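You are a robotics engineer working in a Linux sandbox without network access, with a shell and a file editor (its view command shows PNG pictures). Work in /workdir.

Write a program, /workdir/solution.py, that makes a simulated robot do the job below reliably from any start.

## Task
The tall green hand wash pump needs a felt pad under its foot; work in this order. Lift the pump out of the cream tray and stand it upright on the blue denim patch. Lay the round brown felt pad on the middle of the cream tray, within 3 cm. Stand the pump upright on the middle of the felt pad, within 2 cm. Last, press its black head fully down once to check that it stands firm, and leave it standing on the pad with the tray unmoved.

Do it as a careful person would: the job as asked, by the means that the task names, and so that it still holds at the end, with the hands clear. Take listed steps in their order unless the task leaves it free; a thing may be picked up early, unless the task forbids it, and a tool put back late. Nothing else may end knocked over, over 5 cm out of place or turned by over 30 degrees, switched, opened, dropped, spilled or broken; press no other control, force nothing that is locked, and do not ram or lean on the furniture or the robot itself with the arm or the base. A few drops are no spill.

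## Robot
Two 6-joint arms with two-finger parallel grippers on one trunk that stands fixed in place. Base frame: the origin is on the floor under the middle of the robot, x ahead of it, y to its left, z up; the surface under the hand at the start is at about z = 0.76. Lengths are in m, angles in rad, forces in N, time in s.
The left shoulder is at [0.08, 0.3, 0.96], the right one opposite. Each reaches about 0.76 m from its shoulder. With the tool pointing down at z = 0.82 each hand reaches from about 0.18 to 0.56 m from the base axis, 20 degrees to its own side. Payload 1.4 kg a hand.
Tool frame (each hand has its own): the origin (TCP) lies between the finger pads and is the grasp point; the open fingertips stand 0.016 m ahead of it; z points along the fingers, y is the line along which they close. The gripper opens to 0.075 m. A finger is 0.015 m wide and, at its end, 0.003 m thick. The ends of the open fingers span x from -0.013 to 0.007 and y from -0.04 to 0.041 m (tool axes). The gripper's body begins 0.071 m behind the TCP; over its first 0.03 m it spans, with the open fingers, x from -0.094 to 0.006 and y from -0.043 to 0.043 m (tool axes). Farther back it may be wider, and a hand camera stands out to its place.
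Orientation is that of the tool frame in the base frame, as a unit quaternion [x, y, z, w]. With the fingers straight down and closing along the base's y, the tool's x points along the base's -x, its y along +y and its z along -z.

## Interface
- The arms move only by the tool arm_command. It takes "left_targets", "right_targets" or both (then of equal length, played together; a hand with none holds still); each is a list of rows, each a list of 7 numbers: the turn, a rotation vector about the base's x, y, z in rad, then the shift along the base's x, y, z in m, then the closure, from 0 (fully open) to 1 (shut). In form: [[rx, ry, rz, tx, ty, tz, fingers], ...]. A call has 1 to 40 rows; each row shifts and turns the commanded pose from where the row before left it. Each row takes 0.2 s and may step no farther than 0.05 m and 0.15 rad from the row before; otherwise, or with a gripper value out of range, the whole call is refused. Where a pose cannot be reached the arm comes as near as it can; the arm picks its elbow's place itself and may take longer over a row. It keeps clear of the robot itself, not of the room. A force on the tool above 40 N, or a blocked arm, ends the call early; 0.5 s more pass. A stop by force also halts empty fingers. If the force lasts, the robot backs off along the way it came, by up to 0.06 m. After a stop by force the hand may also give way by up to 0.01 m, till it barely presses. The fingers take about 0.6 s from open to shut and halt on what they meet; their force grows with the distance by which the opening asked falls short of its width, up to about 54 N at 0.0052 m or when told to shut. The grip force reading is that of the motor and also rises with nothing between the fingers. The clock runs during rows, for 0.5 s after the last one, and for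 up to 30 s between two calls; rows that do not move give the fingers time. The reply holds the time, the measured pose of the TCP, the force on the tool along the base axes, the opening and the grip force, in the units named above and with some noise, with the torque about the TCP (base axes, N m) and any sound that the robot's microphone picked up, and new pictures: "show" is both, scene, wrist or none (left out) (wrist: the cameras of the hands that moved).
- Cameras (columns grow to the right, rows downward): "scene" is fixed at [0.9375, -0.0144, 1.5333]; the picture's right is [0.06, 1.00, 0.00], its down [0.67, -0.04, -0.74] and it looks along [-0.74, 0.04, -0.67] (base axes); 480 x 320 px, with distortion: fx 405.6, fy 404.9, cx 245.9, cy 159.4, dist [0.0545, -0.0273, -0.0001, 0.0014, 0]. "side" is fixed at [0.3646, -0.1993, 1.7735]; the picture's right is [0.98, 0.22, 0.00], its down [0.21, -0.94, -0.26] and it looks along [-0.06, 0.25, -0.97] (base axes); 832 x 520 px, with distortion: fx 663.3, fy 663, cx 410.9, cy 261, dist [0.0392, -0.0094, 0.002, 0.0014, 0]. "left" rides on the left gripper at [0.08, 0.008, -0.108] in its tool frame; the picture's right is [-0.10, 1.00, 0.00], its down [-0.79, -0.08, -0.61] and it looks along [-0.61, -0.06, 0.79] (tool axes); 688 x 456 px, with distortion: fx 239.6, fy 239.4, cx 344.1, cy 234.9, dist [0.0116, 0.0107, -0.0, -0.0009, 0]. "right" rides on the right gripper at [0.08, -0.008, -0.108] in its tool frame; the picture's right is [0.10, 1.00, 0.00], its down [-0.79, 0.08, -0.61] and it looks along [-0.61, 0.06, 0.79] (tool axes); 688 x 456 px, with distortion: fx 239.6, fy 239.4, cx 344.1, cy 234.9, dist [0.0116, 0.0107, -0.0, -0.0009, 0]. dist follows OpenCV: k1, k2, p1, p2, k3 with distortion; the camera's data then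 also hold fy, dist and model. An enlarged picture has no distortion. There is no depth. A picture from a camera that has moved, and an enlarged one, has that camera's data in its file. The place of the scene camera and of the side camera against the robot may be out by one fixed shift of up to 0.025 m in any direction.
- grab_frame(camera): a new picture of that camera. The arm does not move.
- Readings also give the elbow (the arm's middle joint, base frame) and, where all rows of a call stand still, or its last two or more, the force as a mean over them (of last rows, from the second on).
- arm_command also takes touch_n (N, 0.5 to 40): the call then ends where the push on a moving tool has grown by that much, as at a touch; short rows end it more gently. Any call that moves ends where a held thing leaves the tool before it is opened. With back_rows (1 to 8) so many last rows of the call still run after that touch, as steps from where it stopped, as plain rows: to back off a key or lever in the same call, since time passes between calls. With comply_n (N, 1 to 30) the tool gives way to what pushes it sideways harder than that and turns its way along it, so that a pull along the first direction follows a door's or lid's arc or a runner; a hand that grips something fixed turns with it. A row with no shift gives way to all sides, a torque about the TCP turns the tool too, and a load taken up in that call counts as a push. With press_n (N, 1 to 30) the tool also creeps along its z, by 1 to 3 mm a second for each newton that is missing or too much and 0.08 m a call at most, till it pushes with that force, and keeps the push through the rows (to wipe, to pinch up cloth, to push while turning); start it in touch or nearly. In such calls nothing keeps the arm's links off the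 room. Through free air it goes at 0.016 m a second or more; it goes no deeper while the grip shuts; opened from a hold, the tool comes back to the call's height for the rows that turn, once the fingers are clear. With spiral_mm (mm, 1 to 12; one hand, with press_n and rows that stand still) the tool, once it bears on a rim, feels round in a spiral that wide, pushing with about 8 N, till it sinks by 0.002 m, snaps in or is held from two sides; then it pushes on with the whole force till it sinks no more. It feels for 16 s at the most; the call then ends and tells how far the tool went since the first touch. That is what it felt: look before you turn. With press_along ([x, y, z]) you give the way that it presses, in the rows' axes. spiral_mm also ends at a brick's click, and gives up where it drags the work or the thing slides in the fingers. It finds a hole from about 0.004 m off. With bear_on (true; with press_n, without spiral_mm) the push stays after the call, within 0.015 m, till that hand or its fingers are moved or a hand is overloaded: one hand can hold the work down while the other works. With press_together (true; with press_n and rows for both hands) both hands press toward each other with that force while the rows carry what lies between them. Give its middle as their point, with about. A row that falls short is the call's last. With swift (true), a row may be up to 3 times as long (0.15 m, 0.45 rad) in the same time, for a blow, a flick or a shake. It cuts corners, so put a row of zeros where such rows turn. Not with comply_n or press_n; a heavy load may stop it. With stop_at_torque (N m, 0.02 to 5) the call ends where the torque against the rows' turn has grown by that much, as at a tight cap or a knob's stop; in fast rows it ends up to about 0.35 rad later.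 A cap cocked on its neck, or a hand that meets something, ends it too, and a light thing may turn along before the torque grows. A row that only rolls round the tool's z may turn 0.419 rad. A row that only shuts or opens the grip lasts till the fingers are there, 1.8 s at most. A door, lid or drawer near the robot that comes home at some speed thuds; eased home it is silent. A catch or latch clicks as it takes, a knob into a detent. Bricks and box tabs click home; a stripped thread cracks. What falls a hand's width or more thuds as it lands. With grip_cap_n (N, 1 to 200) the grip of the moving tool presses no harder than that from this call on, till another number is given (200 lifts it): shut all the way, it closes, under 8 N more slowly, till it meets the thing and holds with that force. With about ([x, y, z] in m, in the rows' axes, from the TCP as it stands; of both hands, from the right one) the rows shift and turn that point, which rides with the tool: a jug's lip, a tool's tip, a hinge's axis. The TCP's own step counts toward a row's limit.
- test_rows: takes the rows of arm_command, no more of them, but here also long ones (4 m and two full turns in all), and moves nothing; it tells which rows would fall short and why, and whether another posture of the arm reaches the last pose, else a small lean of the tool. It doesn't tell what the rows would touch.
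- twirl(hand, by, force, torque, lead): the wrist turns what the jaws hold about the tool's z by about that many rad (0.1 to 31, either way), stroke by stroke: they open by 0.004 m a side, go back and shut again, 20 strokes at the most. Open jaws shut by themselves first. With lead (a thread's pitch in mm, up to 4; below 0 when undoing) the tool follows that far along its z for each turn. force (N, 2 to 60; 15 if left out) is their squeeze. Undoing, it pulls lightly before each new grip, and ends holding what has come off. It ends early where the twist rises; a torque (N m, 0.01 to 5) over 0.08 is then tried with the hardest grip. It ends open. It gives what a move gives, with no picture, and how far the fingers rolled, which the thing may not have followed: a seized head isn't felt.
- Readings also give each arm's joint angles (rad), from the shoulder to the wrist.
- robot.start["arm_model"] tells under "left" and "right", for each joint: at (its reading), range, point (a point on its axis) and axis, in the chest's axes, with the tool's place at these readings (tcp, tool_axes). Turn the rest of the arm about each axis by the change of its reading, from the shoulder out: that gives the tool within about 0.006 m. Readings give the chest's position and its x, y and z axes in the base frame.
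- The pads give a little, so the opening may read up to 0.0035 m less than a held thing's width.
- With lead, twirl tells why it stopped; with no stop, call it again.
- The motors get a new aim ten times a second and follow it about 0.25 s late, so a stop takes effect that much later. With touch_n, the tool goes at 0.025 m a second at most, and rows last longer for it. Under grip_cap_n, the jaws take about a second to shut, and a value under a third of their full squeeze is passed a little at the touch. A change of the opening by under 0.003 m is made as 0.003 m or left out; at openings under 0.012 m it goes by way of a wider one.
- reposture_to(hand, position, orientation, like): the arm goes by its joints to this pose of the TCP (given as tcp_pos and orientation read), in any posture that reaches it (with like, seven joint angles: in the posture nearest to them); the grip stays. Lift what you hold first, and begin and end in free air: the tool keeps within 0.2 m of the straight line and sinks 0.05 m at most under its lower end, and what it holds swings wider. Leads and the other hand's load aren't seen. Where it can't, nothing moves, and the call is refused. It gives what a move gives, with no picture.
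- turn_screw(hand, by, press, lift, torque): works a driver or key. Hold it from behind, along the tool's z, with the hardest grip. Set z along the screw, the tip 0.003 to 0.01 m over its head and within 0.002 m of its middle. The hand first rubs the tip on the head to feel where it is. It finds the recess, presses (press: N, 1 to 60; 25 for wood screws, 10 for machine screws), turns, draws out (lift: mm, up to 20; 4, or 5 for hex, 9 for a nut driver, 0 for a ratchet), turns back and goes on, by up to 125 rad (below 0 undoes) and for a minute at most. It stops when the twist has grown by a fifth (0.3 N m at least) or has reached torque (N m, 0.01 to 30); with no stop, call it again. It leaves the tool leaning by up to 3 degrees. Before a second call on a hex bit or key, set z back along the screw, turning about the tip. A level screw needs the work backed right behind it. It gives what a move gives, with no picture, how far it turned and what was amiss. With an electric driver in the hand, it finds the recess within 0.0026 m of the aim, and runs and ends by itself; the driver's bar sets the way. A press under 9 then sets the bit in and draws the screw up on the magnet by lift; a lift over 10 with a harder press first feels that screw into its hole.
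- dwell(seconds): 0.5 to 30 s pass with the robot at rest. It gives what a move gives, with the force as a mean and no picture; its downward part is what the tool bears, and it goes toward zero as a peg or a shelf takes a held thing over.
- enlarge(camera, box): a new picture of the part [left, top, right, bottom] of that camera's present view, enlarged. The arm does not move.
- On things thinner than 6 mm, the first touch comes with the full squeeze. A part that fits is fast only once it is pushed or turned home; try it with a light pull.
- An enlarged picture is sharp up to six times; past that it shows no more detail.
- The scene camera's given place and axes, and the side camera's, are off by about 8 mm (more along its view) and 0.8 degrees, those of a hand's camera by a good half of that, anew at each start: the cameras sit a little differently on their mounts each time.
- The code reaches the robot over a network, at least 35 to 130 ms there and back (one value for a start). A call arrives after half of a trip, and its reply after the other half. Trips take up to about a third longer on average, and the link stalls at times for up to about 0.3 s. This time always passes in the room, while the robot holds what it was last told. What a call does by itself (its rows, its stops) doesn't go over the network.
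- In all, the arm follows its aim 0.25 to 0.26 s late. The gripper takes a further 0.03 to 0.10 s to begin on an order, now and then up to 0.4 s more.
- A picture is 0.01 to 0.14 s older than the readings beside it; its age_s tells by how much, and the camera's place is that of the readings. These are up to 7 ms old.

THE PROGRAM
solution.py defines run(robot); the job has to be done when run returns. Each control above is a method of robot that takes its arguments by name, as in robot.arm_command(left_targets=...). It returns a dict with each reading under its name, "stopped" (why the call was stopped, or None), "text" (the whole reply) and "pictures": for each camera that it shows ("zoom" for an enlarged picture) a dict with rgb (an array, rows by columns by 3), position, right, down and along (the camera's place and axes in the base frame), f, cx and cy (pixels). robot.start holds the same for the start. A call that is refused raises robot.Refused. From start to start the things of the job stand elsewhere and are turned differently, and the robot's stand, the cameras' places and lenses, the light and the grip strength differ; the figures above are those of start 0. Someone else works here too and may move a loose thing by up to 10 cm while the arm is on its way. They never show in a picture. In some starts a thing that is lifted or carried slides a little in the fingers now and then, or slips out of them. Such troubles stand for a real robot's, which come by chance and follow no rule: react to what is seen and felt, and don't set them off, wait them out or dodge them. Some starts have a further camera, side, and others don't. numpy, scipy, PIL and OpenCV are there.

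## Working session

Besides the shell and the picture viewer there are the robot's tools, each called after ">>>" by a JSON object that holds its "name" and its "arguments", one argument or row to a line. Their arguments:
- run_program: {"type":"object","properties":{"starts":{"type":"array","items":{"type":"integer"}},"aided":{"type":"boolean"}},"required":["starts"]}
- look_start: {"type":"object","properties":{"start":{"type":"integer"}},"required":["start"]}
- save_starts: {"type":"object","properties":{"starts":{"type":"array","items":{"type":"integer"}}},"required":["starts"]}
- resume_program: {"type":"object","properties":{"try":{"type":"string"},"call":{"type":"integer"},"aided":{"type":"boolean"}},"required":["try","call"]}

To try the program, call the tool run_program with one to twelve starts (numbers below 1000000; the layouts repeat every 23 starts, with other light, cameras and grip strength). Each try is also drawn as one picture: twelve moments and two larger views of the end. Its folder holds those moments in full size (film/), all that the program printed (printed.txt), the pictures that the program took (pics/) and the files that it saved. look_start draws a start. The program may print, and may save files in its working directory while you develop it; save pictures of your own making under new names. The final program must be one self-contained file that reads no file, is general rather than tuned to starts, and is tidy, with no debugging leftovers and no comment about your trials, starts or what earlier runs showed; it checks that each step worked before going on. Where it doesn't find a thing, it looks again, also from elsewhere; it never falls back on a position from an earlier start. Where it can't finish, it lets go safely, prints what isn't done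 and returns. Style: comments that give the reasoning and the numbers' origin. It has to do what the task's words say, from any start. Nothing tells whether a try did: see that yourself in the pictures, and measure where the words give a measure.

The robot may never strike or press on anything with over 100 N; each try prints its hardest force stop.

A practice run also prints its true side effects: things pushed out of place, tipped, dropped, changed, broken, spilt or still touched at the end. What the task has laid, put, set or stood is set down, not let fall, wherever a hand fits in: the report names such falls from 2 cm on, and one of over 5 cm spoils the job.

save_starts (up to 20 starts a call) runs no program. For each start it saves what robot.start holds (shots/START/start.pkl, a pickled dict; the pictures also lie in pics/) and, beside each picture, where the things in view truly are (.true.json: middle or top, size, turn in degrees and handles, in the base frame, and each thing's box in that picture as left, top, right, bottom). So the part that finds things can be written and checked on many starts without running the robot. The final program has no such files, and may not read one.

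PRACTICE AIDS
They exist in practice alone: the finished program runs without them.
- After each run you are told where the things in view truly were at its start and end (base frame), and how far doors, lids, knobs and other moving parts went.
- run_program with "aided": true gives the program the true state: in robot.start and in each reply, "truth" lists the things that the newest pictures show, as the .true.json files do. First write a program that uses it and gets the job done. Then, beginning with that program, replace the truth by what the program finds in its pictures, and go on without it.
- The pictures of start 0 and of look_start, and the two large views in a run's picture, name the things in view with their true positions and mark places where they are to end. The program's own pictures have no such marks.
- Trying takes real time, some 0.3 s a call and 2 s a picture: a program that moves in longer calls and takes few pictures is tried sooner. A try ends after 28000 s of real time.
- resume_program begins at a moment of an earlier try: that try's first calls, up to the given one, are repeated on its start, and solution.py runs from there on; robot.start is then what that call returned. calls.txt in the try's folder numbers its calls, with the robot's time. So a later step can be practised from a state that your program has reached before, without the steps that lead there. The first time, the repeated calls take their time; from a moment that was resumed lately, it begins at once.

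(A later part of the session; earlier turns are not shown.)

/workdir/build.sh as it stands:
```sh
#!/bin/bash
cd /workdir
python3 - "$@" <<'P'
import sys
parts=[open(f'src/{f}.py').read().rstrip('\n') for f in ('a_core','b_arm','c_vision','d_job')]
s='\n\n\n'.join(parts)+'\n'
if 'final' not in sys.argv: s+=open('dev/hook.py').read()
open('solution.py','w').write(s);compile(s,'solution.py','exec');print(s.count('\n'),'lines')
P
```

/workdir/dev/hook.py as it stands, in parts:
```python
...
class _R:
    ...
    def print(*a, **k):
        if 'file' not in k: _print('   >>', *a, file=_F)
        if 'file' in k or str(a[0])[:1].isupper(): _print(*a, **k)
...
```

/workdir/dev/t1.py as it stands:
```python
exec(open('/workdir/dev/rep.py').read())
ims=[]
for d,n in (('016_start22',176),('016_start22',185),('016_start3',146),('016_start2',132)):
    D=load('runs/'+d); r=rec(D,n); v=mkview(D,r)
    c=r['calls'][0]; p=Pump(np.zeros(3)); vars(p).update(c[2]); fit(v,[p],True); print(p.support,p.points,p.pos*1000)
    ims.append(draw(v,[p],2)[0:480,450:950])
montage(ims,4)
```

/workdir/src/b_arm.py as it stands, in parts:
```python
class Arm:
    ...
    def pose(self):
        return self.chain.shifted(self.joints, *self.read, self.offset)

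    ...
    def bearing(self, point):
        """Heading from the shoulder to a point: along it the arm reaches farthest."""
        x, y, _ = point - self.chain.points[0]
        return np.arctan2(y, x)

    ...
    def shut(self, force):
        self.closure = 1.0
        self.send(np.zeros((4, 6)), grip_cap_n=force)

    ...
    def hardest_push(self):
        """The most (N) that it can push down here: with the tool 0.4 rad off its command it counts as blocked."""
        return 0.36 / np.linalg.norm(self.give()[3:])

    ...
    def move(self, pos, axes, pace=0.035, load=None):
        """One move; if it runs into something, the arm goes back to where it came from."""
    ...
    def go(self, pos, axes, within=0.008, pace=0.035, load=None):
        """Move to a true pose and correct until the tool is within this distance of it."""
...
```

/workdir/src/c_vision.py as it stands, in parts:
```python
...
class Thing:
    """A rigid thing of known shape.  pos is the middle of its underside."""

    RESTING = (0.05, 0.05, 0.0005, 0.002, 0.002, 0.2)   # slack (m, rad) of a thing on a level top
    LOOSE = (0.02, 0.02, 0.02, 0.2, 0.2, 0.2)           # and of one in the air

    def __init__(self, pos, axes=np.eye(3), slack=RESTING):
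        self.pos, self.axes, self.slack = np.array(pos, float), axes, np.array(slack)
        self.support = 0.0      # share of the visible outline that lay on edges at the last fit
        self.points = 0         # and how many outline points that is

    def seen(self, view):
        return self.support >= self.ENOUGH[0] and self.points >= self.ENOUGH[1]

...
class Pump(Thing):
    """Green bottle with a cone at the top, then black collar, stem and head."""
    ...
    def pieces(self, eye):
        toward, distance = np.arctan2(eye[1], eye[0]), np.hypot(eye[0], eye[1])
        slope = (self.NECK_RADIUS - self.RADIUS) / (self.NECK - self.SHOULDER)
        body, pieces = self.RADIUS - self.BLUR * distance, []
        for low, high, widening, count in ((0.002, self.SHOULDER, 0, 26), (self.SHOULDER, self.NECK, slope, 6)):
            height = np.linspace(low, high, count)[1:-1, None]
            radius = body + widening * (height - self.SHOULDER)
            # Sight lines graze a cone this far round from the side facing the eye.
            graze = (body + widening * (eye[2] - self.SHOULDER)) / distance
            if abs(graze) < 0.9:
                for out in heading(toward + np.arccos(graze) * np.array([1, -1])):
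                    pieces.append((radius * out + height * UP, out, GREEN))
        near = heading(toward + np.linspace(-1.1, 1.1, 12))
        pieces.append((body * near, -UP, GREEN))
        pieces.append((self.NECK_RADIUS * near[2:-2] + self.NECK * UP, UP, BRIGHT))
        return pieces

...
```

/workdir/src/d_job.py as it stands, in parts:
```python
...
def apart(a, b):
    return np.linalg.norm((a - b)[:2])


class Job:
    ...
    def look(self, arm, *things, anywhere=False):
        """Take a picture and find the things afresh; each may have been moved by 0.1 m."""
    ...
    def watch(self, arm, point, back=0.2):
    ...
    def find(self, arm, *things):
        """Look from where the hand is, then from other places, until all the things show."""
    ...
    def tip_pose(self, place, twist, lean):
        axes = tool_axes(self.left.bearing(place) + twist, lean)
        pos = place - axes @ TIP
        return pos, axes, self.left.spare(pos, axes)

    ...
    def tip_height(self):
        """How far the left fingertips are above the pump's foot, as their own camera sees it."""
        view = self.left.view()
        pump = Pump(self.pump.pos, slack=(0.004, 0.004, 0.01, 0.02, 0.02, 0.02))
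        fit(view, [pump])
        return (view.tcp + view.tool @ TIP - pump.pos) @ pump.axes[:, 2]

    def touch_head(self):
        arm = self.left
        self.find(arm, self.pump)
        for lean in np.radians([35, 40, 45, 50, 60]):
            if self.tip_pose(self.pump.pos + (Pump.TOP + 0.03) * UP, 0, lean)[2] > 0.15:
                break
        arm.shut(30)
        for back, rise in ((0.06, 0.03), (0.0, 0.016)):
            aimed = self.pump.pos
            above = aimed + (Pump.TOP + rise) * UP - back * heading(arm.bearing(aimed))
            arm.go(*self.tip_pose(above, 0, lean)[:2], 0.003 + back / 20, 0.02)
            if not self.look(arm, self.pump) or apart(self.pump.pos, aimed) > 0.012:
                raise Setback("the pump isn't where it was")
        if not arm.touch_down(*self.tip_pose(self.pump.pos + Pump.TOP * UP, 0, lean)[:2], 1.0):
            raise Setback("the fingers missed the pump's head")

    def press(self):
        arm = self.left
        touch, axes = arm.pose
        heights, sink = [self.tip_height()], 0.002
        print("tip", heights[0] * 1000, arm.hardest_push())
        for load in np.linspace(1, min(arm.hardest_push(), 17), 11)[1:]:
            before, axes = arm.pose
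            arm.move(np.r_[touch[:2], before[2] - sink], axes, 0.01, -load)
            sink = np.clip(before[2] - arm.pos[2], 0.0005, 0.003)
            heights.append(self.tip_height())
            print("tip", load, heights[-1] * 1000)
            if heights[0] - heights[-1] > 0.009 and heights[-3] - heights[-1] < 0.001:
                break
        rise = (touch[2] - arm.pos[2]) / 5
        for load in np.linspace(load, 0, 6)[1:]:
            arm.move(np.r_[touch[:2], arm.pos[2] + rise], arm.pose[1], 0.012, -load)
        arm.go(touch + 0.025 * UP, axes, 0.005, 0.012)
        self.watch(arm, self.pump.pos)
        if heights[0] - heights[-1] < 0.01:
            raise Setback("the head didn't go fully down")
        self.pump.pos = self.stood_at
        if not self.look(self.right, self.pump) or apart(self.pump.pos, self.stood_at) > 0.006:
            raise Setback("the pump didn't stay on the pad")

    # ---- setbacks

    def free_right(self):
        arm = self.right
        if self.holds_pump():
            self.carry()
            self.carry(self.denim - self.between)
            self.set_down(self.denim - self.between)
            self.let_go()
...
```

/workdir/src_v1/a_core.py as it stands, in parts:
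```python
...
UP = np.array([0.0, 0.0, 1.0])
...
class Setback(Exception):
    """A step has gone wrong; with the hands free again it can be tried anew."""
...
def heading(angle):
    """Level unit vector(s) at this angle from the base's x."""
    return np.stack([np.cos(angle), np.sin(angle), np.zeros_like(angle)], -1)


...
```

View /workdir/dev/m.png

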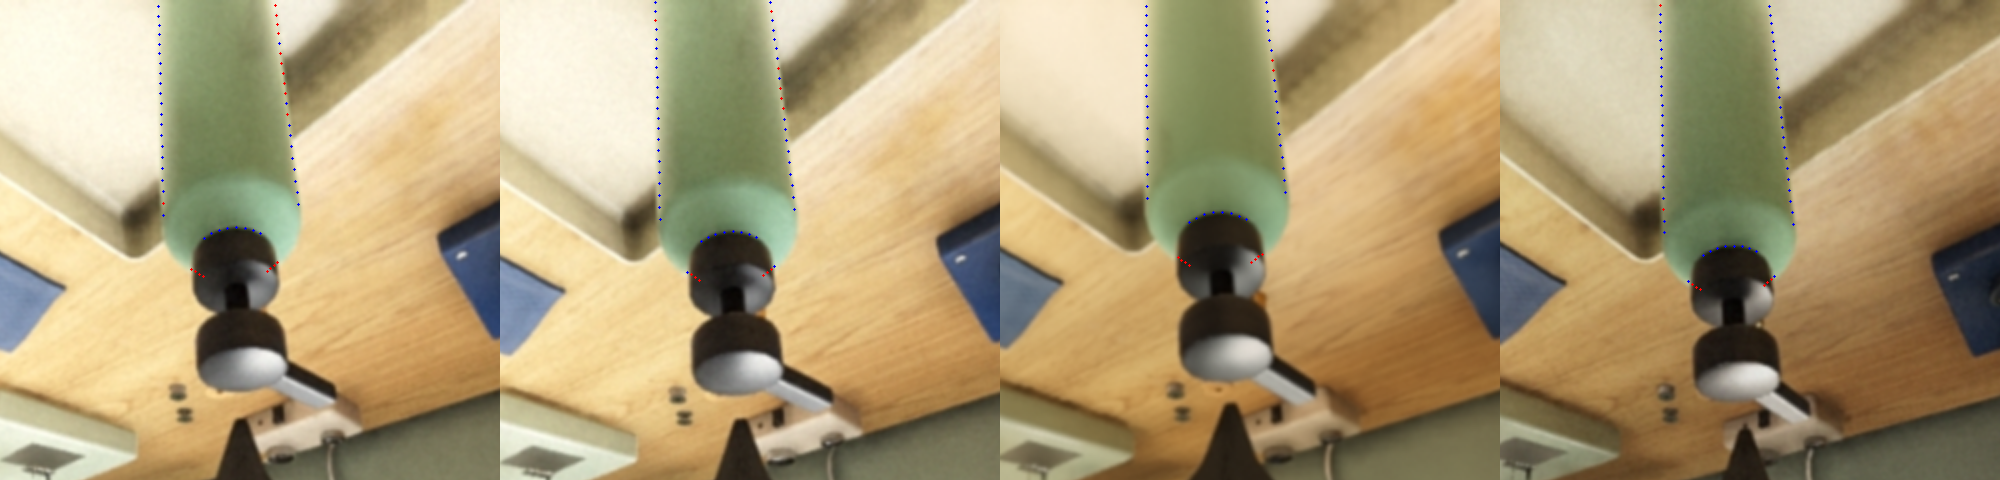

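```bash
cd /workdir; for r in 015_start8 016_start22; do echo ---- $r; grep -n -B9 -A16 "isn't in the fingers\|held thing" runs/$r/trace.txt | cut -c1-190 | grep -v "     fit" | head -70; done
```

```text
---- 015_start8
156-     locate Pump 0.96/73 [ 492.5 -163.2  763.9] tilt [-0.  0.] moved [ 2.   0.9 -0. ] dtcp [-0.2  0.3  0.4] [0.1 0.  0. ]
157-94 r mv [54.  16.3 -0.8] at [ 492.5 -163.2  869.8] err [ 0.  -0.   0.8] [ 0.1 -0.2 -0.3] F [-4.  -1.7  0.8] w 74.9
158-95 PIC right foot [ 478. -170.  764.] tilt [0. 0.]/0 pad [485 101 766] tray [485 100] denim [ 482 -168] 
159-     locate Pump 0.91/58 [ 491.5 -161.6  764. ] tilt [-0.  0.] moved [-1.   1.6  0.1] dtcp [ 0.2 -0.1 -0.6] [-0.  0. -0.]
160-96 r mv [-1.1  1.7 -0.1] at [ 492.4 -161.4  869.4] err [0.9 0.2 0.4] [-0.3 -0.3  0.2] F [-0.6  0.1 -1. ] w 74.9
161-97 r grip 1.00 w 46.0 40.3 at [ 491.3 -160.   869. ]
162-98 PIC right foot [ 477.8 -170.5  764. ] tilt [-1.  1.]/1 pad [485 101 766] tray [485 100] denim [ 482 -168] 
163-   >> collar -2.000000000000009
164-== carry
165:   !! STOPPED stopped in row 6 (right hand): the held thing left the tool; the commanded pose is now the measured one
166:   >> Setback: the right arm was stopped: stopped in row 6 (right hand): the held thing left the tool; the commanded pose is now the measured one
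167-== free_left
168-100 l mv [0.  0.  7.5] at [288.7 188.4 988. ] err [ 1.5 -0.4  3. ] [-0.1 -0.4  0.1] F [ 0.6 -0.5  0.7] w 74.9
169-101 l grip 0.00 w 74.9 0.0 at [288.7 188.4 988. ]
170-== free_right
171-102 r grip 0.00 w 74.9 0.1 at [ 499.6 -160.2  921. ]
172-== back_off
173-103 r mv [-52.4 -16.7   5. ] at [ 446.  -176.8  922.4] err [-1.2  0.1 -3.7] [0.  0.  0.4] F [ 5.7  2.2 -0.1] w 74.9
174-104 r mv [-51.2 -16.7  28.7] at [ 396.4 -193.7  951. ] err [ 1.6 -0.1 -0.1] [ 0.1 -0.2 -0.3] F [3.  0.4 0.6] w 74.9
175-== pump_to_pad
176-== grasp_pump
177-== find
178-105 PIC right foot [ 472.  -173.5  764. ] tilt [2. 1.]/3 pad [485 101 766] tray [485 100] denim [ 482 -168] 
179-     locate Pump 0.98/62 [ 486.7 -165.1  764. ] tilt [-0.  0.] moved [-18.7  -5.6   0. ] dtcp [-0.9  0.2 -1.3] [ 0.2  0.1 -0. ]
180-106 r mv [-13.6  -4.8 -50.7] at [ 381.9 -198.5  898.2] err [ 0.1 -0.2 -0.8] [-0.5  0.5  0.1] F [-0.8 -0.2  2.3] w 74.9
181-107 PIC right foot [ 472.  -173.5  764. ] tilt [2. 1.]/3 pad [485 101 766] tray [485 100] denim [ 482 -168] 
182-     locate Pump 0.95/72 [ 485.4 -165.8  764. ] tilt [-0.   0.1] moved [-1.3 -0.6 -0.1] dtcp [-0.   0.2  0.7] [ 0.1 -0.2  0. ]
--
186-110 r mv [57.3 16.9  0.7] at [ 488.8 -166.7  871.5] err [ 0.6 -1.8  2.5] [ 0.3 -0.7 -0.3] F [-3.5 -1.4  1.3] w 74.9
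187-111 r mv [-0.6  1.8 -2.5] at [ 488.9 -164.4  869.2] err [0.7 0.5 0.2] [-0.2 -0.2  0.1] F [-1.4 -1.2  0.1] w 74.9
188-112 PIC right foot [ 472.  -173.5  764. ] tilt [2. 1.]/3 pad [485 101 766] tray [485 100] denim [ 482 -168] 
189-     locate Pump 0.91/58 [ 488.3 -162.7  764. ] tilt [0.  0.1] moved [0.1 2.2 0. ] dtcp [ 0.3 -0.  -0.2] [ 0.  -0.2 -0. ]
190-113 r mv [-1.   1.7 -0. ] at [ 487.8 -161.8  867.8] err [-0.5  0.8 -1.2] [-0.   0.4  0.3] F [-1.  -0.9 -1.7] w 74.9
191-114 r grip 1.00 w 46.0 36.5 at [ 487.9 -161.5  868.1]
192-115 PIC right foot [ 472.7 -174.3  764. ] tilt [2. 2.]/3 pad [485 101 766] tray [485 100] denim [ 482 -168] 
193-   >> collar -1.5000000000000082
194-== carry
195:   !! STOPPED stopped in row 6 (right hand): the held thing left the tool; the commanded pose is now the measured one
196:   >> Setback: the right arm was stopped: stopped in row 6 (right hand): the held thing left the tool; the commanded pose is now the measured one
197-== free_left
198-117 l grip 0.00 w 74.9 0.0 at [288.8 188.3 988.3]
199-117 l mv [0. 0. 0.] at [288.8 188.3 988.3] err [ 0.1 -0.1  0.3] [-0.1  0.  -0.1] F [-1.   0.6  0.1] w 74.9
200-118 l grip 0.00 w 74.9 0.1 at [288.8 188.3 988.3]
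201-== free_right
202-119 r grip 0.00 w 74.5 0.0 at [ 496.  -159.5  924.7]
203-== back_off
204-120 r mv [-52.3 -16.9   5. ] at [ 443.3 -177.8  924.7] err [-0.3 -1.4 -5. ] [-0.2  0.1  0.1] F [4.7 1.3 0.1] w 74.5
205-121 r mv [-52.  -15.5  30. ] at [ 393.  -193.8  957.1] err [ 1.7 -0.6  2.5] [ 0.  -0.2 -0.3] F [ 2.1 -0.1 -0.3] w 74.5
206-== pump_to_pad
207-== grasp_pump
208-== find
209-122 PIC right foot [ 464.5 -175.8  764. ] tilt [-1.  1.]/1 pad [485 101 766] tray [485 100] denim [ 482 -168] 
210-     locate Pump 1.00/58 [ 476.5 -166.1  764. ] tilt [-0.   0.1] moved [-25.9  -7.6  -0. ] dtcp [-0.1  0.2 -0.1] [ 0.1  0.1 -0. ]
211-123 r mv [-21.1  -6.2 -58. ] at [ 370.3 -199.5  897.6] err [-1.4  0.3 -1.4] [-0.2  0.6  0.1] F [ 0.8 -0.8  3.1] w 74.5
212-124 PIC right foot [ 464.5 -175.8  764. ] tilt [-1.  1.]/1 pad [485 101 766] tray [485 100] denim [ 482 -168] 
---- 016_start22
153-     locate Pump 0.93/71 [ 475.4 -259.4  764. ] tilt [-0.  0.] moved [-0.3  1.6 -0. ] dtcp [0.  0.1 0. ] [ 0.1  0.  -0. ]
154-92 r mv [52.8  7.4 -3.8] at [ 475.1 -258.5  868.5] err [-0.3  0.9 -0.4] [-0.2 -0.4 -0.2] F [-6.2 -1.2  1.5] w 75.1
155-93 PIC right foot [ 481. -261.  764.] tilt [0. 0.]/0 pad [488   4 766] tray [485   0] denim [ 482 -268] 
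156-     locate Pump 0.92/70 [ 475.5 -258.3  763.9] tilt [-0.  0.] moved [ 0.1  1.1 -0. ] dtcp [-0.1 -0.2  0.1] [-0.1  0.1  0. ]
157-94 r mv [0.6 0.4 0.3] at [ 475.4 -258.9  868.6] err [-0.1 -0.6 -0.3] [0.3 0.1 0.2] F [-4.   0.3  0.5] w 75.1
158-95 r grip 1.00 w 45.5 35.5 at [ 475.8 -259.2  868.4]
159-96 PIC right foot [ 481.  -261.8  764. ] tilt [0. 1.]/1 pad [488   4 766] tray [485   0] denim [ 482 -268] 
160-   >> collar -2.5000000000000093
161-== carry
162:   !! STOPPED stopped in row 9 (right hand): the held thing left the tool; the commanded pose is now the measured one
163:   >> Setback: the right arm was stopped: stopped in row 9 (right hand): the held thing left the tool; the commanded pose is now the measured one
164-== free_left
165-98 l mv [ 0.   0.  15.5] at [317.8 116.2 985.9] err [-0.2 -0.5  0.9] [ 0.2  0.2 -0.1] F [-0.6  0.6 -1.7] w 75.1
166-99 l grip 0.00 w 75.1 0.1 at [317.8 116.1 986. ]
167-== free_right
168-100 r grip 0.00 w 74.7 0.1 at [ 488.5 -257.6  935.3]
169-== back_off
170-101 r mv [-54.7  -5.4   5. ] at [ 433.1 -263.3  935. ] err [-0.7 -0.3 -5.3] [-0.1  0.4  0.3] F [ 4.5  0.8 -1. ] w 74.7
171-102 r mv [-54.1  -5.1  30.3] at [ 378.8 -267.2  965.5] err [-0.2  1.2  0.2] [-0.2  0.   0. ] F [ 3.  -0.5  0.4] w 74.7
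172-== pump_to_pad
173-== grasp_pump
174-== find
175-103 PIC right foot [ 487.2 -260.   764. ] tilt [1. 0.]/1 pad [488   4 766] tray [485   0] denim [ 482 -268] 
176-     locate Pump 0.94/60 [ 485.4 -257.5  763.9] tilt [-0.  0.] moved [-9.9 -0.9  0. ] dtcp [ 0.1 -0.3  0.1] [-0.1 -0.  -0. ]
177-104 r mv [ -2.9  -0.9 -66.7] at [ 374.5 -270.4  900. ] err [-1.4 -2.   1. ] [ 0.3 -0.1 -0.1] F [-1.1  1.8  2.3] w 74.7
178-105 PIC right foot [ 487.2 -260.   764. ] tilt [1. 0.]/1 pad [488   4 766] tray [485   0] denim [ 482 -268] 
179-     locate Pump 0.95/72 [ 481.9 -259.8  763.9] tilt [-0.  0.] moved [-3.5 -2.3  0. ] dtcp [ 0.  -0.   0.1] [-0.1 -0.1  0. ]
```

```bash
cd /workdir; cp -r src src_v2; python3 - <<'E'
import re
p='src/c_vision.py'; s=open(p).read()
s=s.replace("""            # Sight lines graze a cone this far round from the side facing the eye.
            graze = (body + widening * (eye[2] - self.SHOULDER)) / distance
            if abs(graze) < 0.9:""","""            # Sight lines graze a cone this far round from the side facing the eye.
            graze = (body + widening * (eye[2] - self.SHOULDER)) / distance
            if -0.35 < graze < 0.9:     # farther round, the collar hides the place""")
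s=s.replace("""    LOOSE = (0.02, 0.02, 0.02, 0.2, 0.2, 0.2)           # and of one in the air
""","")
open(p,'w').write(s)
p='src/d_job.py'; s=open(p).read()
a=s.index("    def touch_head(self):"); b=s.index("    # ---- setbacks")
s=s[:a]+'''    def touch_head(self):
        arm = self.left
        self.find(arm, self.pump)
        for lean in np.radians([35, 40, 45, 50, 60]):
            if self.tip_pose(self.pump.pos + (Pump.TOP + 0.03) * UP, 0, lean)[2] > 0.15:
                break
        arm.shut(30)
        for back, rise in ((0.06, 0.03), (0.0, 0.016)):
            aimed = self.pump.pos
            above = aimed + (Pump.TOP + rise) * UP - back * heading(arm.bearing(aimed))
            arm.go(*self.tip_pose(above, 0, lean)[:2], 0.003 + back / 20, 0.02)
            if not self.look(arm, self.pump) or apart(self.pump.pos, aimed) > 0.012:
                raise Setback("the pump isn't where it was")
        for rise in (0.007, 0.003, 0.0):
            pos, axes, _ = self.tip_pose(self.pump.pos + (Pump.TOP + rise) * UP, 0, lean)
            arm.move(pos, axes, 0.01)
        self.touch = pos

    def press(self):
        arm = self.left
        touch = self.touch
        depths, sink = [Pump.TOP - self.tip_height()], 0.001
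        print("tip", depths[0] * 1000, arm.hardest_push())
        for load in np.linspace(0, min(arm.hardest_push(), 17), 13)[1:]:
            before, axes = arm.pose
            arm.move(np.r_[touch[:2], before[2] - sink], axes, 0.01, -load)
            sink = np.clip(before[2] - arm.pos[2], 0.0005, 0.003)
            depths.append(Pump.TOP - self.tip_height())
            print("tip", load, depths[-1] * 1000)
            if depths[-1] > 0.018 or (depths[-1] > 0.01 and depths[-1] - depths[-3:][0] < 0.001):
                break
        for _ in range(15):
            load = max(load - 3, 0)
            arm.move(np.r_[touch[:2], arm.pos[2] + 0.0035], arm.pose[1], 0.012, -load)
            if arm.pos[2] > touch[2] + 0.007 and load == 0:
                break
        arm.go(touch + 0.025 * UP, arm.pose[1], 0.005, 0.012)
        self.watch(arm, self.pump.pos)
        if not 0.01 < depths[-1] < 0.018:
            raise Setback("the head didn't go fully down")
        self.pump.pos = self.stood_at
        if not self.look(self.right, self.pump) or apart(self.pump.pos, self.stood_at) > 0.006:
            raise Setback("the pump didn't stay on the pad")

'''+s[b:]
open(p,'w').write(s)
E
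./build.sh; python3 dev/t1.py
```

```text
1156 lines
0.7755102040816326 38.0 [491.4   5.5 768.5]
0.8823529411764706 45.0 [492.3   5.6 768.6]
0.9565217391304348 44.0 [431.1  53.3 768.6]
0.9636363636363636 53.0 [503.9  57.9 768.1]
```

>>> {"name": "run_program", "arguments": {
  "starts": [4,5,7,9,10,12],
  "aided": true
}}

```text
start 4: the program ran to its end; ended at 215 s after 189 calls; force stops 0; side effects: none; picture: runs/017_start4/film.png
truly, at the start (base frame, m): hand wash pump middle [0.485, 0.05, 0.84], turned 90.0 degrees; denim patch middle [0.482, -0.218, 0.763], its own corners [[0.569, -0.27, 0.763], [0.555, -0.153, 0.765], [0.398, -0.168, 0.763], [0.412, -0.285, 0.763]], 100% lying open; felt pad middle [0.467, 0.201, 0.762], turned 74.0 degrees; guest tray middle [0.485, 0.05, 0.777], turned 90.0 degrees; hand wash pump head middle [0.492, 0.05, 0.939], slid to -0.0 (shut 0.0, open 0.013); red wool cake middle [0.456, 0.4, 0.79], turned -90.0 degrees; sewing machine sew key middle [0.636, -0.398, 0.925], slid to -0.0 (shut 0.0, open 0.002); sewing machine needle bar middle [0.664, -0.398, 0.88], slid to 0.0003 (shut 0.0, open 0.015); sewing machine foot lifter middle [0.676, -0.353, 0.943], turned to 40.0 degrees (shut 0.0, open 40.0); sewing machine presser foot middle [0.678, -0.398, 0.852], slid to 0.016 (shut 0.0, open 0.016); wool winder crank middle [0.529, 0.56, 0.829], turned to 0.0 degrees (shut 0.0, open 180.0); wool winder spindle middle [0.586, 0.56, 0.873], turned to 0.0 degrees (shut 0.0, open 90.0); white bobbin middle [0.736, -0.22, 0.766], turned 90.0 degrees; blue thread spool middle [0.716, -0.14, 0.781], turned 90.0 degrees; sewing machine middle [0.676, -0.53, 0.899], turned -90.0 degrees; brass thimble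 middle [0.676, -0.06, 0.771], turned 90.0 degrees
truly, at the end (base frame, m): hand wash pump middle [0.479, 0.056, 0.844], turned 95.0 degrees; denim patch middle [0.482, -0.218, 0.763], its own corners [[0.569, -0.27, 0.763], [0.555, -0.153, 0.765], [0.398, -0.168, 0.763], [0.412, -0.285, 0.763]], 100% lying open; felt pad middle [0.481, 0.051, 0.766], turned 135.0 degrees; guest tray middle [0.485, 0.05, 0.777], turned 90.0 degrees; hand wash pump head middle [0.486, 0.058, 0.943], slid to -0.0 (shut 0.0, open 0.013); red wool cake middle [0.456, 0.4, 0.79], turned -90.0 degrees; button press lever middle [0.679, 0.098, 1.082], turned to 0.0 degrees (shut 0.0, open 66.0); brass thimble middle [0.676, -0.06, 0.771], turned 90.0 degrees; blue thread spool middle [0.716, -0.14, 0.781], turned 90.0 degrees; button press ram middle [0.751, 0.129, 0.937], slid to 0.0 (shut 0.0, open 0.076); sewing machine foot lifter middle [0.676, -0.353, 0.943], turned to 40.0 degrees (shut 0.0, open 40.0); sewing machine sew key middle [0.636, -0.398, 0.925], slid to -0.0 (shut 0.0, open 0.002)
truly, parts that move: hand wash pump head slides from 0 (shut) to 13 (open) mm: -0 at the start, -0 to 13 on the way, -0 at the end; sewing machine sew key slides from 0 (shut) to 2 (open) mm: -0 at the start, -0 to -0 on the way, -0 at the end; sewing machine needle bar slides from 0 (shut) to 15 (open) mm: 0.3 at the start, 0.3 to 0.3 on the way, 0.3 at the end; sewing machine foot lifter turns from 0 (shut) to 40 (open) degrees: 40 at the start, 40 to 40 on the way, 40 at the end; sewing machine presser foot slides from 0 (shut) to 16 (open) mm: 16 at the start, 16 to 16 on the way, 16 at the end; wool winder crank turns from 0 (shut) to 180 (open) degrees: 0 at the start, 0 to 0 on the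 way, 0 at the end; wool winder spindle turns from 0 (shut) to 90 (open) degrees: 0 at the start, 0 to 0 on the way, 0 at the end; button press lever turns from 0 (shut) to 66 (open) degrees: 0 at the start, 0 to 0 on the way, 0 at the end
calls 189 pics 54 time 214.7

start 5: the program ran to its end; ended at 208 s after 185 calls; force stops 0; side effects: none; picture: runs/017_start5/film.png
truly, at the start (base frame, m): hand wash pump middle [0.485, 0.05, 0.84], turned 90.0 degrees; denim patch middle [0.482, -0.218, 0.763], its own corners [[0.569, -0.27, 0.763], [0.555, -0.153, 0.765], [0.398, -0.168, 0.763], [0.412, -0.285, 0.763]], 100% lying open; felt pad middle [0.5, 0.219, 0.762], turned -129.0 degrees; guest tray middle [0.485, 0.05, 0.777], turned 90.0 degrees; hand wash pump head middle [0.492, 0.05, 0.939], slid to -0.0 (shut 0.0, open 0.013); red wool cake middle [0.456, 0.4, 0.79], turned -90.0 degrees; sewing machine sew key middle [0.636, -0.398, 0.925], slid to -0.0 (shut 0.0, open 0.002); sewing machine foot lifter middle [0.676, -0.353, 0.943], turned to 40.0 degrees (shut 0.0, open 40.0); wool winder crank middle [0.529, 0.56, 0.829], turned to 0.0 degrees (shut 0.0, open 180.0); sewing machine presser foot middle [0.678, -0.398, 0.852], slid to 0.016 (shut 0.0, open 0.016); wool winder spindle middle [0.586, 0.56, 0.873], turned to 0.0 degrees (shut 0.0, open 90.0); white bobbin middle [0.736, -0.22, 0.766], turned 90.0 degrees; blue thread spool middle [0.716, -0.14, 0.781], turned 90.0 degrees; sewing machine middle [0.676, -0.53, 0.899], turned -90.0 degrees; brass thimble middle [0.676, -0.06, 0.771], turned 90.0 degrees; button press ram middle [0.751, 0.129, 0.937], slid to 0.0 (shut 0.0, open 0.076)
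truly, at the end (base frame, m): hand wash pump middle [0.484, 0.061, 0.844], turned 91.0 degrees; denim patch middle [0.482, -0.218, 0.763], its own corners [[0.569, -0.27, 0.763], [0.555, -0.153, 0.765], [0.398, -0.168, 0.763], [0.412, -0.285, 0.763]], 100% lying open; felt pad middle [0.486, 0.055, 0.766], turned -130.0 degrees; guest tray middle [0.485, 0.05, 0.777], turned 90.0 degrees; hand wash pump head middle [0.491, 0.062, 0.943], slid to -0.0 (shut 0.0, open 0.013); red wool cake middle [0.456, 0.4, 0.79], turned -90.0 degrees; button press lever middle [0.679, 0.098, 1.082], turned to 0.0 degrees (shut 0.0, open 66.0); brass thimble middle [0.676, -0.06, 0.771], turned 90.0 degrees; blue thread spool middle [0.716, -0.14, 0.781], turned 90.0 degrees; button press ram middle [0.751, 0.129, 0.937], slid to 0.0 (shut 0.0, open 0.076)
truly, parts that move: hand wash pump head slides from 0 (shut) to 13 (open) mm: -0 at the start, -0 to 13 on the way, -0 at the end; sewing machine sew key slides from 0 (shut) to 2 (open) mm: -0 at the start, -0 to -0 on the way, -0 at the end; sewing machine foot lifter turns from 0 (shut) to 40 (open) degrees: 40 at the start, 40 to 40 on the way, 40 at the end; wool winder crank turns from 0 (shut) to 180 (open) degrees: 0 at the start, 0 to 0 on the way, 0 at the end; sewing machine presser foot slides from 0 (shut) to 16 (open) mm: 16 at the start, 16 to 16 on the way, 16 at the end; wool winder spindle turns from 0 (shut) to 90 (open) degrees: 0 at the start, 0 to 0 on the way, 0 at the end; button press ram slides from 0 (shut) to 76 (open) mm: 0 at the start, 0 to 0 on the way, 0 at the end; button press lever turns from 0 (shut) to 66 (open) degrees: 0 at the start, 0 to 0 on the way, 0 at the end
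calls 185 pics 53 time 207.6

start 7: the program ran to its end; ended at 209 s after 170 calls; force stops 0; side effects: none; picture: runs/017_start7/film.png
truly, at the start (base frame, m): hand wash pump middle [0.485, 0.05, 0.84], turned 90.0 degrees; denim patch middle [0.482, -0.218, 0.763], its own corners [[0.569, -0.27, 0.763], [0.555, -0.153, 0.765], [0.398, -0.168, 0.763], [0.412, -0.285, 0.763]], 100% lying open; felt pad middle [0.4, 0.27, 0.762], turned -106.0 degrees; guest tray middle [0.485, 0.05, 0.777], turned 90.0 degrees; hand wash pump head middle [0.492, 0.05, 0.939], slid to -0.0 (shut 0.0, open 0.013); red wool cake middle [0.456, 0.4, 0.79], turned -90.0 degrees; sewing machine sew key middle [0.636, -0.398, 0.925], slid to -0.0 (shut 0.0, open 0.002); wool winder crank middle [0.529, 0.56, 0.829], turned to 0.0 degrees (shut 0.0, open 180.0); wool winder spindle middle [0.586, 0.56, 0.873], turned to 0.0 degrees (shut 0.0, open 90.0); white bobbin middle [0.736, -0.22, 0.766], turned 90.0 degrees; blue thread spool middle [0.716, -0.14, 0.781], turned 90.0 degrees; sewing machine middle [0.676, -0.53, 0.899], turned -90.0 degrees; brass thimble middle [0.676, -0.06, 0.771], turned 90.0 degrees; button press ram middle [0.751, 0.129, 0.937], slid to 0.0 (shut 0.0, open 0.076); button press lever middle [0.679, 0.098, 1.082], turned to 0.0 degrees (shut 0.0, open 66.0); white thread spool middle [0.676, -0.54, 1.049], turned 90.0 degrees
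truly, at the end (base frame, m): hand wash pump middle [0.484, 0.052, 0.844], turned 89.0 degrees; denim patch middle [0.482, -0.218, 0.763], its own corners [[0.569, -0.27, 0.763], [0.555, -0.153, 0.765], [0.398, -0.168, 0.763], [0.412, -0.285, 0.763]], 100% lying open; felt pad middle [0.486, 0.057, 0.766], turned -133.0 degrees; guest tray middle [0.485, 0.05, 0.777], turned 90.0 degrees; hand wash pump head middle [0.49, 0.05, 0.943], slid to -0.0 (shut 0.0, open 0.013); red wool cake middle [0.456, 0.4, 0.79], turned -90.0 degrees; button press lever middle [0.679, 0.098, 1.082], turned to 0.0 degrees (shut 0.0, open 66.0); brass thimble middle [0.676, -0.06, 0.771], turned 90.0 degrees; blue thread spool middle [0.716, -0.14, 0.781], turned 90.0 degrees; button press ram middle [0.751, 0.129, 0.937], slid to 0.0 (shut 0.0, open 0.076); sewing machine foot lifter middle [0.676, -0.353, 0.943], turned to 40.0 degrees (shut 0.0, open 40.0); sewing machine sew key middle [0.636, -0.398, 0.925], slid to -0.0 (shut 0.0, open 0.002)
truly, parts that move: hand wash pump head slides from 0 (shut) to 13 (open) mm: -0 at the start, -0 to 13 on the way, -0 at the end; sewing machine sew key slides from 0 (shut) to 2 (open) mm: -0 at the start, -0 to -0 on the way, -0 at the end; wool winder crank turns from 0 (shut) to 180 (open) degrees: 0 at the start, 0 to 0 on the way, 0 at the end; wool winder spindle turns from 0 (shut) to 90 (open) degrees: 0 at the start, 0 to 0 on the way, 0 at the end; button press ram slides from 0 (shut) to 76 (open) mm: 0 at the start, 0 to 0 on the way, 0 at the end; button press lever turns from 0 (shut) to 66 (open) degrees: 0 at the start, 0 to 0 on the way, 0 at the end; sewing machine switch turns from -7 (shut) to 7 (open) degrees: -7 at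 the start, -7 to -7 on the way, -7 at the end; bobbin winder switch turns from -7 (shut) to 7 (open) degrees: -7 at the start, -7 to -7 on the way, -7 at the end
calls 170 pics 49 time 208.8

start 9: the program ran to its end; ended at 209 s after 174 calls; force stops 0; side effects: none; picture: runs/017_start9/film.png
truly, at the start (base frame, m): hand wash pump middle [0.485, 0.05, 0.84], turned 90.0 degrees; denim patch middle [0.482, -0.218, 0.763], its own corners [[0.569, -0.27, 0.763], [0.555, -0.153, 0.765], [0.398, -0.168, 0.763], [0.412, -0.285, 0.763]], 100% lying open; felt pad middle [0.561, 0.25, 0.762], turned 0.0 degrees; guest tray middle [0.485, 0.05, 0.777], turned 90.0 degrees; hand wash pump head middle [0.492, 0.05, 0.939], slid to -0.0 (shut 0.0, open 0.013); red wool cake middle [0.456, 0.4, 0.79], turned -90.0 degrees; sewing machine sew key middle [0.636, -0.398, 0.925], slid to -0.0 (shut 0.0, open 0.002); sewing machine foot lifter middle [0.676, -0.353, 0.943], turned to 40.0 degrees (shut 0.0, open 40.0); wool winder crank middle [0.529, 0.56, 0.829], turned to 0.0 degrees (shut 0.0, open 180.0); sewing machine presser foot middle [0.678, -0.398, 0.852], slid to 0.016 (shut 0.0, open 0.016); wool winder spindle middle [0.586, 0.56, 0.873], turned to 0.0 degrees (shut 0.0, open 90.0); white bobbin middle [0.736, -0.22, 0.766], turned 90.0 degrees; blue thread spool middle [0.716, -0.14, 0.781], turned 90.0 degrees; sewing machine middle [0.676, -0.53, 0.899], turned -90.0 degrees; brass thimble middle [0.676, -0.06, 0.771], turned 90.0 degrees; button press ram middle [0.751, 0.129, 0.937], slid to 0.0 (shut 0.0, open 0.076)
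truly, at the end (base frame, m): hand wash pump middle [0.488, 0.052, 0.844], turned 89.0 degrees; denim patch middle [0.482, -0.218, 0.763], its own corners [[0.569, -0.27, 0.763], [0.555, -0.153, 0.765], [0.398, -0.168, 0.763], [0.412, -0.285, 0.763]], 100% lying open; felt pad middle [0.492, 0.05, 0.766], turned -23.0 degrees; guest tray middle [0.485, 0.05, 0.777], turned 90.0 degrees; hand wash pump head middle [0.495, 0.052, 0.943], slid to -0.0 (shut 0.0, open 0.013); red wool cake middle [0.456, 0.4, 0.79], turned -90.0 degrees; button press lever middle [0.679, 0.098, 1.082], turned to 0.0 degrees (shut 0.0, open 66.0); brass thimble middle [0.676, -0.06, 0.771], turned 90.0 degrees; blue thread spool middle [0.716, -0.14, 0.781], turned 90.0 degrees; button press ram middle [0.751, 0.129, 0.937], slid to 0.0 (shut 0.0, open 0.076); sewing machine foot lifter middle [0.676, -0.353, 0.943], turned to 40.0 degrees (shut 0.0, open 40.0); sewing machine sew key middle [0.636, -0.398, 0.925], slid to -0.0 (shut 0.0, open 0.002)
truly, parts that move: hand wash pump head slides from 0 (shut) to 13 (open) mm: -0 at the start, -0 to 13 on the way, -0 at the end; sewing machine sew key slides from 0 (shut) to 2 (open) mm: -0 at the start, -0 to -0 on the way, -0 at the end; sewing machine foot lifter turns from 0 (shut) to 40 (open) degrees: 40 at the start, 40 to 40 on the way, 40 at the end; wool winder crank turns from 0 (shut) to 180 (open) degrees: 0 at the start, 0 to 0 on the way, 0 at the end; sewing machine presser foot slides from 0 (shut) to 16 (open) mm: 16 at the start, 16 to 16 on the way, 16 at the end; wool winder spindle turns from 0 (shut) to 90 (open) degrees: 0 at the start, 0 to 0 on the way, 0 at the end; button press ram slides from 0 (shut) to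 76 (open) mm: 0 at the start, 0 to 0 on the way, 0 at the end; button press lever turns from 0 (shut) to 66 (open) degrees: 0 at the start, 0 to 0 on the way, 0 at the end
calls 174 pics 48 time 208.9

start 10: the program ran to its end; ended at 191 s after 154 calls; force stops 0; side effects: none; picture: runs/017_start10/film.png
truly, at the start (base frame, m): hand wash pump middle [0.535, 0.1, 0.84], turned 90.0 degrees; denim patch middle [0.532, -0.168, 0.763], its own corners [[0.619, -0.22, 0.763], [0.605, -0.103, 0.765], [0.448, -0.118, 0.763], [0.462, -0.235, 0.763]], 100% lying open; felt pad middle [0.566, 0.308, 0.762], turned -9.0 degrees; guest tray middle [0.535, 0.1, 0.777], turned 90.0 degrees; hand wash pump head middle [0.542, 0.1, 0.939], slid to -0.0 (shut 0.0, open 0.013); red wool cake middle [0.506, 0.45, 0.79], turned -90.0 degrees; sewing machine sew key middle [0.686, -0.348, 0.925], slid to -0.0 (shut 0.0, open 0.002); sewing machine foot lifter middle [0.726, -0.303, 0.943], turned to 40.0 degrees (shut 0.0, open 40.0); sewing machine presser foot middle [0.728, -0.348, 0.852], slid to 0.016 (shut 0.0, open 0.016); wool winder crank middle [0.579, 0.61, 0.829], turned to 0.0 degrees (shut 0.0, open 180.0); sewing machine middle [0.726, -0.48, 0.899], turned -90.0 degrees; wool winder spindle middle [0.636, 0.61, 0.873], turned to 0.0 degrees (shut 0.0, open 90.0); button press lever middle [0.729, 0.148, 1.082], turned to 0.0 degrees (shut 0.0, open 66.0); sewing machine switch middle [0.668, -0.62, 0.85], turned to -7.0 degrees (shut -7.0, open 7.0); button press ram middle [0.801, 0.179, 0.937], slid to 0.0 (shut 0.0, open 0.076); white bobbin middle [0.786, -0.17, 0.766], turned 90.0 degrees
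truly, at the end (base frame, m): hand wash pump middle [0.535, 0.107, 0.844], turned 94.0 degrees; denim patch middle [0.532, -0.168, 0.763], its own corners [[0.619, -0.22, 0.763], [0.605, -0.103, 0.765], [0.448, -0.118, 0.763], [0.462, -0.235, 0.763]], 100% lying open; felt pad middle [0.535, 0.108, 0.766], turned -39.0 degrees; guest tray middle [0.535, 0.1, 0.777], turned 90.0 degrees; hand wash pump head middle [0.542, 0.108, 0.943], slid to -0.0 (shut 0.0, open 0.013); red wool cake middle [0.506, 0.45, 0.79], turned -90.0 degrees; button press lever middle [0.729, 0.148, 1.082], turned to 0.0 degrees (shut 0.0, open 66.0); brass thimble middle [0.726, -0.01, 0.771], turned 90.0 degrees; blue thread spool middle [0.766, -0.09, 0.781], turned 90.0 degrees; sewing machine foot lifter middle [0.726, -0.303, 0.943], turned to 40.0 degrees (shut 0.0, open 40.0)
truly, parts that move: hand wash pump head slides from 0 (shut) to 13 (open) mm: -0 at the start, -0 to 7.4 on the way, -0 at the end; sewing machine sew key slides from 0 (shut) to 2 (open) mm: -0 at the start, -0 to -0 on the way, -0 at the end; sewing machine foot lifter turns from 0 (shut) to 40 (open) degrees: 40 at the start, 40 to 40 on the way, 40 at the end; sewing machine presser foot slides from 0 (shut) to 16 (open) mm: 16 at the start, 16 to 16 on the way, 16 at the end; wool winder crank turns from 0 (shut) to 180 (open) degrees: 0 at the start, 0 to 0 on the way, 0 at the end; wool winder spindle turns from 0 (shut) to 90 (open) degrees: 0 at the start, 0 to 0 on the way, 0 at the end; button press lever turns from 0 (shut) to 66 (open) degrees: 0 at the start, 0 to 0 on the way, 0 at the end; sewing machine switch turns from -7 (shut) to 7 (open) degrees: -7 at the start, -7 to -7 on the way, -7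 at the end
Setback: the head didn't go fully down
Not done: press
calls 154 pics 43 time 190.6

start 12: the program ran to its end; ended at 197 s after 167 calls; force stops 0; side effects: none; picture: runs/017_start12/film.png
truly, at the start (base frame, m): hand wash pump middle [0.485, 0.05, 0.84], turned 90.0 degrees; denim patch middle [0.482, -0.218, 0.763], its own corners [[0.569, -0.27, 0.763], [0.555, -0.153, 0.765], [0.398, -0.168, 0.763], [0.412, -0.285, 0.763]], 100% lying open; felt pad middle [0.525, 0.229, 0.762], turned -15.0 degrees; guest tray middle [0.485, 0.05, 0.777], turned 90.0 degrees; hand wash pump head middle [0.492, 0.05, 0.939], slid to -0.0 (shut 0.0, open 0.013); red wool cake middle [0.456, 0.4, 0.79], turned -90.0 degrees; sewing machine sew key middle [0.636, -0.398, 0.925], slid to -0.0 (shut 0.0, open 0.002); sewing machine foot lifter middle [0.676, -0.353, 0.943], turned to 40.0 degrees (shut 0.0, open 40.0); wool winder crank middle [0.529, 0.56, 0.829], turned to 0.0 degrees (shut 0.0, open 180.0); sewing machine presser foot middle [0.678, -0.398, 0.852], slid to 0.016 (shut 0.0, open 0.016); wool winder spindle middle [0.586, 0.56, 0.873], turned to 0.0 degrees (shut 0.0, open 90.0); white bobbin middle [0.736, -0.22, 0.766], turned 90.0 degrees; blue thread spool middle [0.716, -0.14, 0.781], turned 90.0 degrees; sewing machine middle [0.676, -0.53, 0.899], turned -90.0 degrees; brass thimble middle [0.676, -0.06, 0.771], turned 90.0 degrees; button press ram middle [0.751, 0.129, 0.937], slid to 0.0 (shut 0.0, open 0.076)
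truly, at the end (base frame, m): hand wash pump middle [0.486, 0.049, 0.844], turned 90.0 degrees; denim patch middle [0.482, -0.218, 0.763], its own corners [[0.569, -0.27, 0.763], [0.555, -0.153, 0.765], [0.398, -0.168, 0.763], [0.412, -0.285, 0.763]], 100% lying open; felt pad middle [0.488, 0.05, 0.766], turned -37.0 degrees; guest tray middle [0.485, 0.05, 0.777], turned 90.0 degrees; hand wash pump head middle [0.493, 0.049, 0.943], slid to -0.0 (shut 0.0, open 0.013); red wool cake middle [0.456, 0.4, 0.79], turned -90.0 degrees; button press lever middle [0.679, 0.098, 1.082], turned to 0.0 degrees (shut 0.0, open 66.0); brass thimble middle [0.676, -0.06, 0.771], turned 90.0 degrees; blue thread spool middle [0.716, -0.14, 0.781], turned 90.0 degrees; button press ram middle [0.751, 0.129, 0.937], slid to 0.0 (shut 0.0, open 0.076); sewing machine foot lifter middle [0.676, -0.353, 0.943], turned to 40.0 degrees (shut 0.0, open 40.0); sewing machine sew key middle [0.636, -0.398, 0.925], slid to -0.0 (shut 0.0, open 0.002)
truly, parts that move: hand wash pump head slides from 0 (shut) to 13 (open) mm: -0 at the start, -0 to 13 on the way, -0 at the end; sewing machine sew key slides from 0 (shut) to 2 (open) mm: -0 at the start, -0 to -0 on the way, -0 at the end; sewing machine foot lifter turns from 0 (shut) to 40 (open) degrees: 40 at the start, 40 to 40 on the way, 40 at the end; wool winder crank turns from 0 (shut) to 180 (open) degrees: 0 at the start, 0 to 0 on the way, 0 at the end; sewing machine presser foot slides from 0 (shut) to 16 (open) mm: 16 at the start, 16 to 16 on the way, 16 at the end; wool winder spindle turns from 0 (shut) to 90 (open) degrees: 0 at the start, 0 to 0 on the way, 0 at the end; button press ram slides from 0 (shut) to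 76 (open) mm: 0 at the start, 0 to 0 on the way, 0 at the end; button press lever turns from 0 (shut) to 66 (open) degrees: 0 at the start, 0 to 0 on the way, 0 at the end
calls 167 pics 49 time 196.6
```

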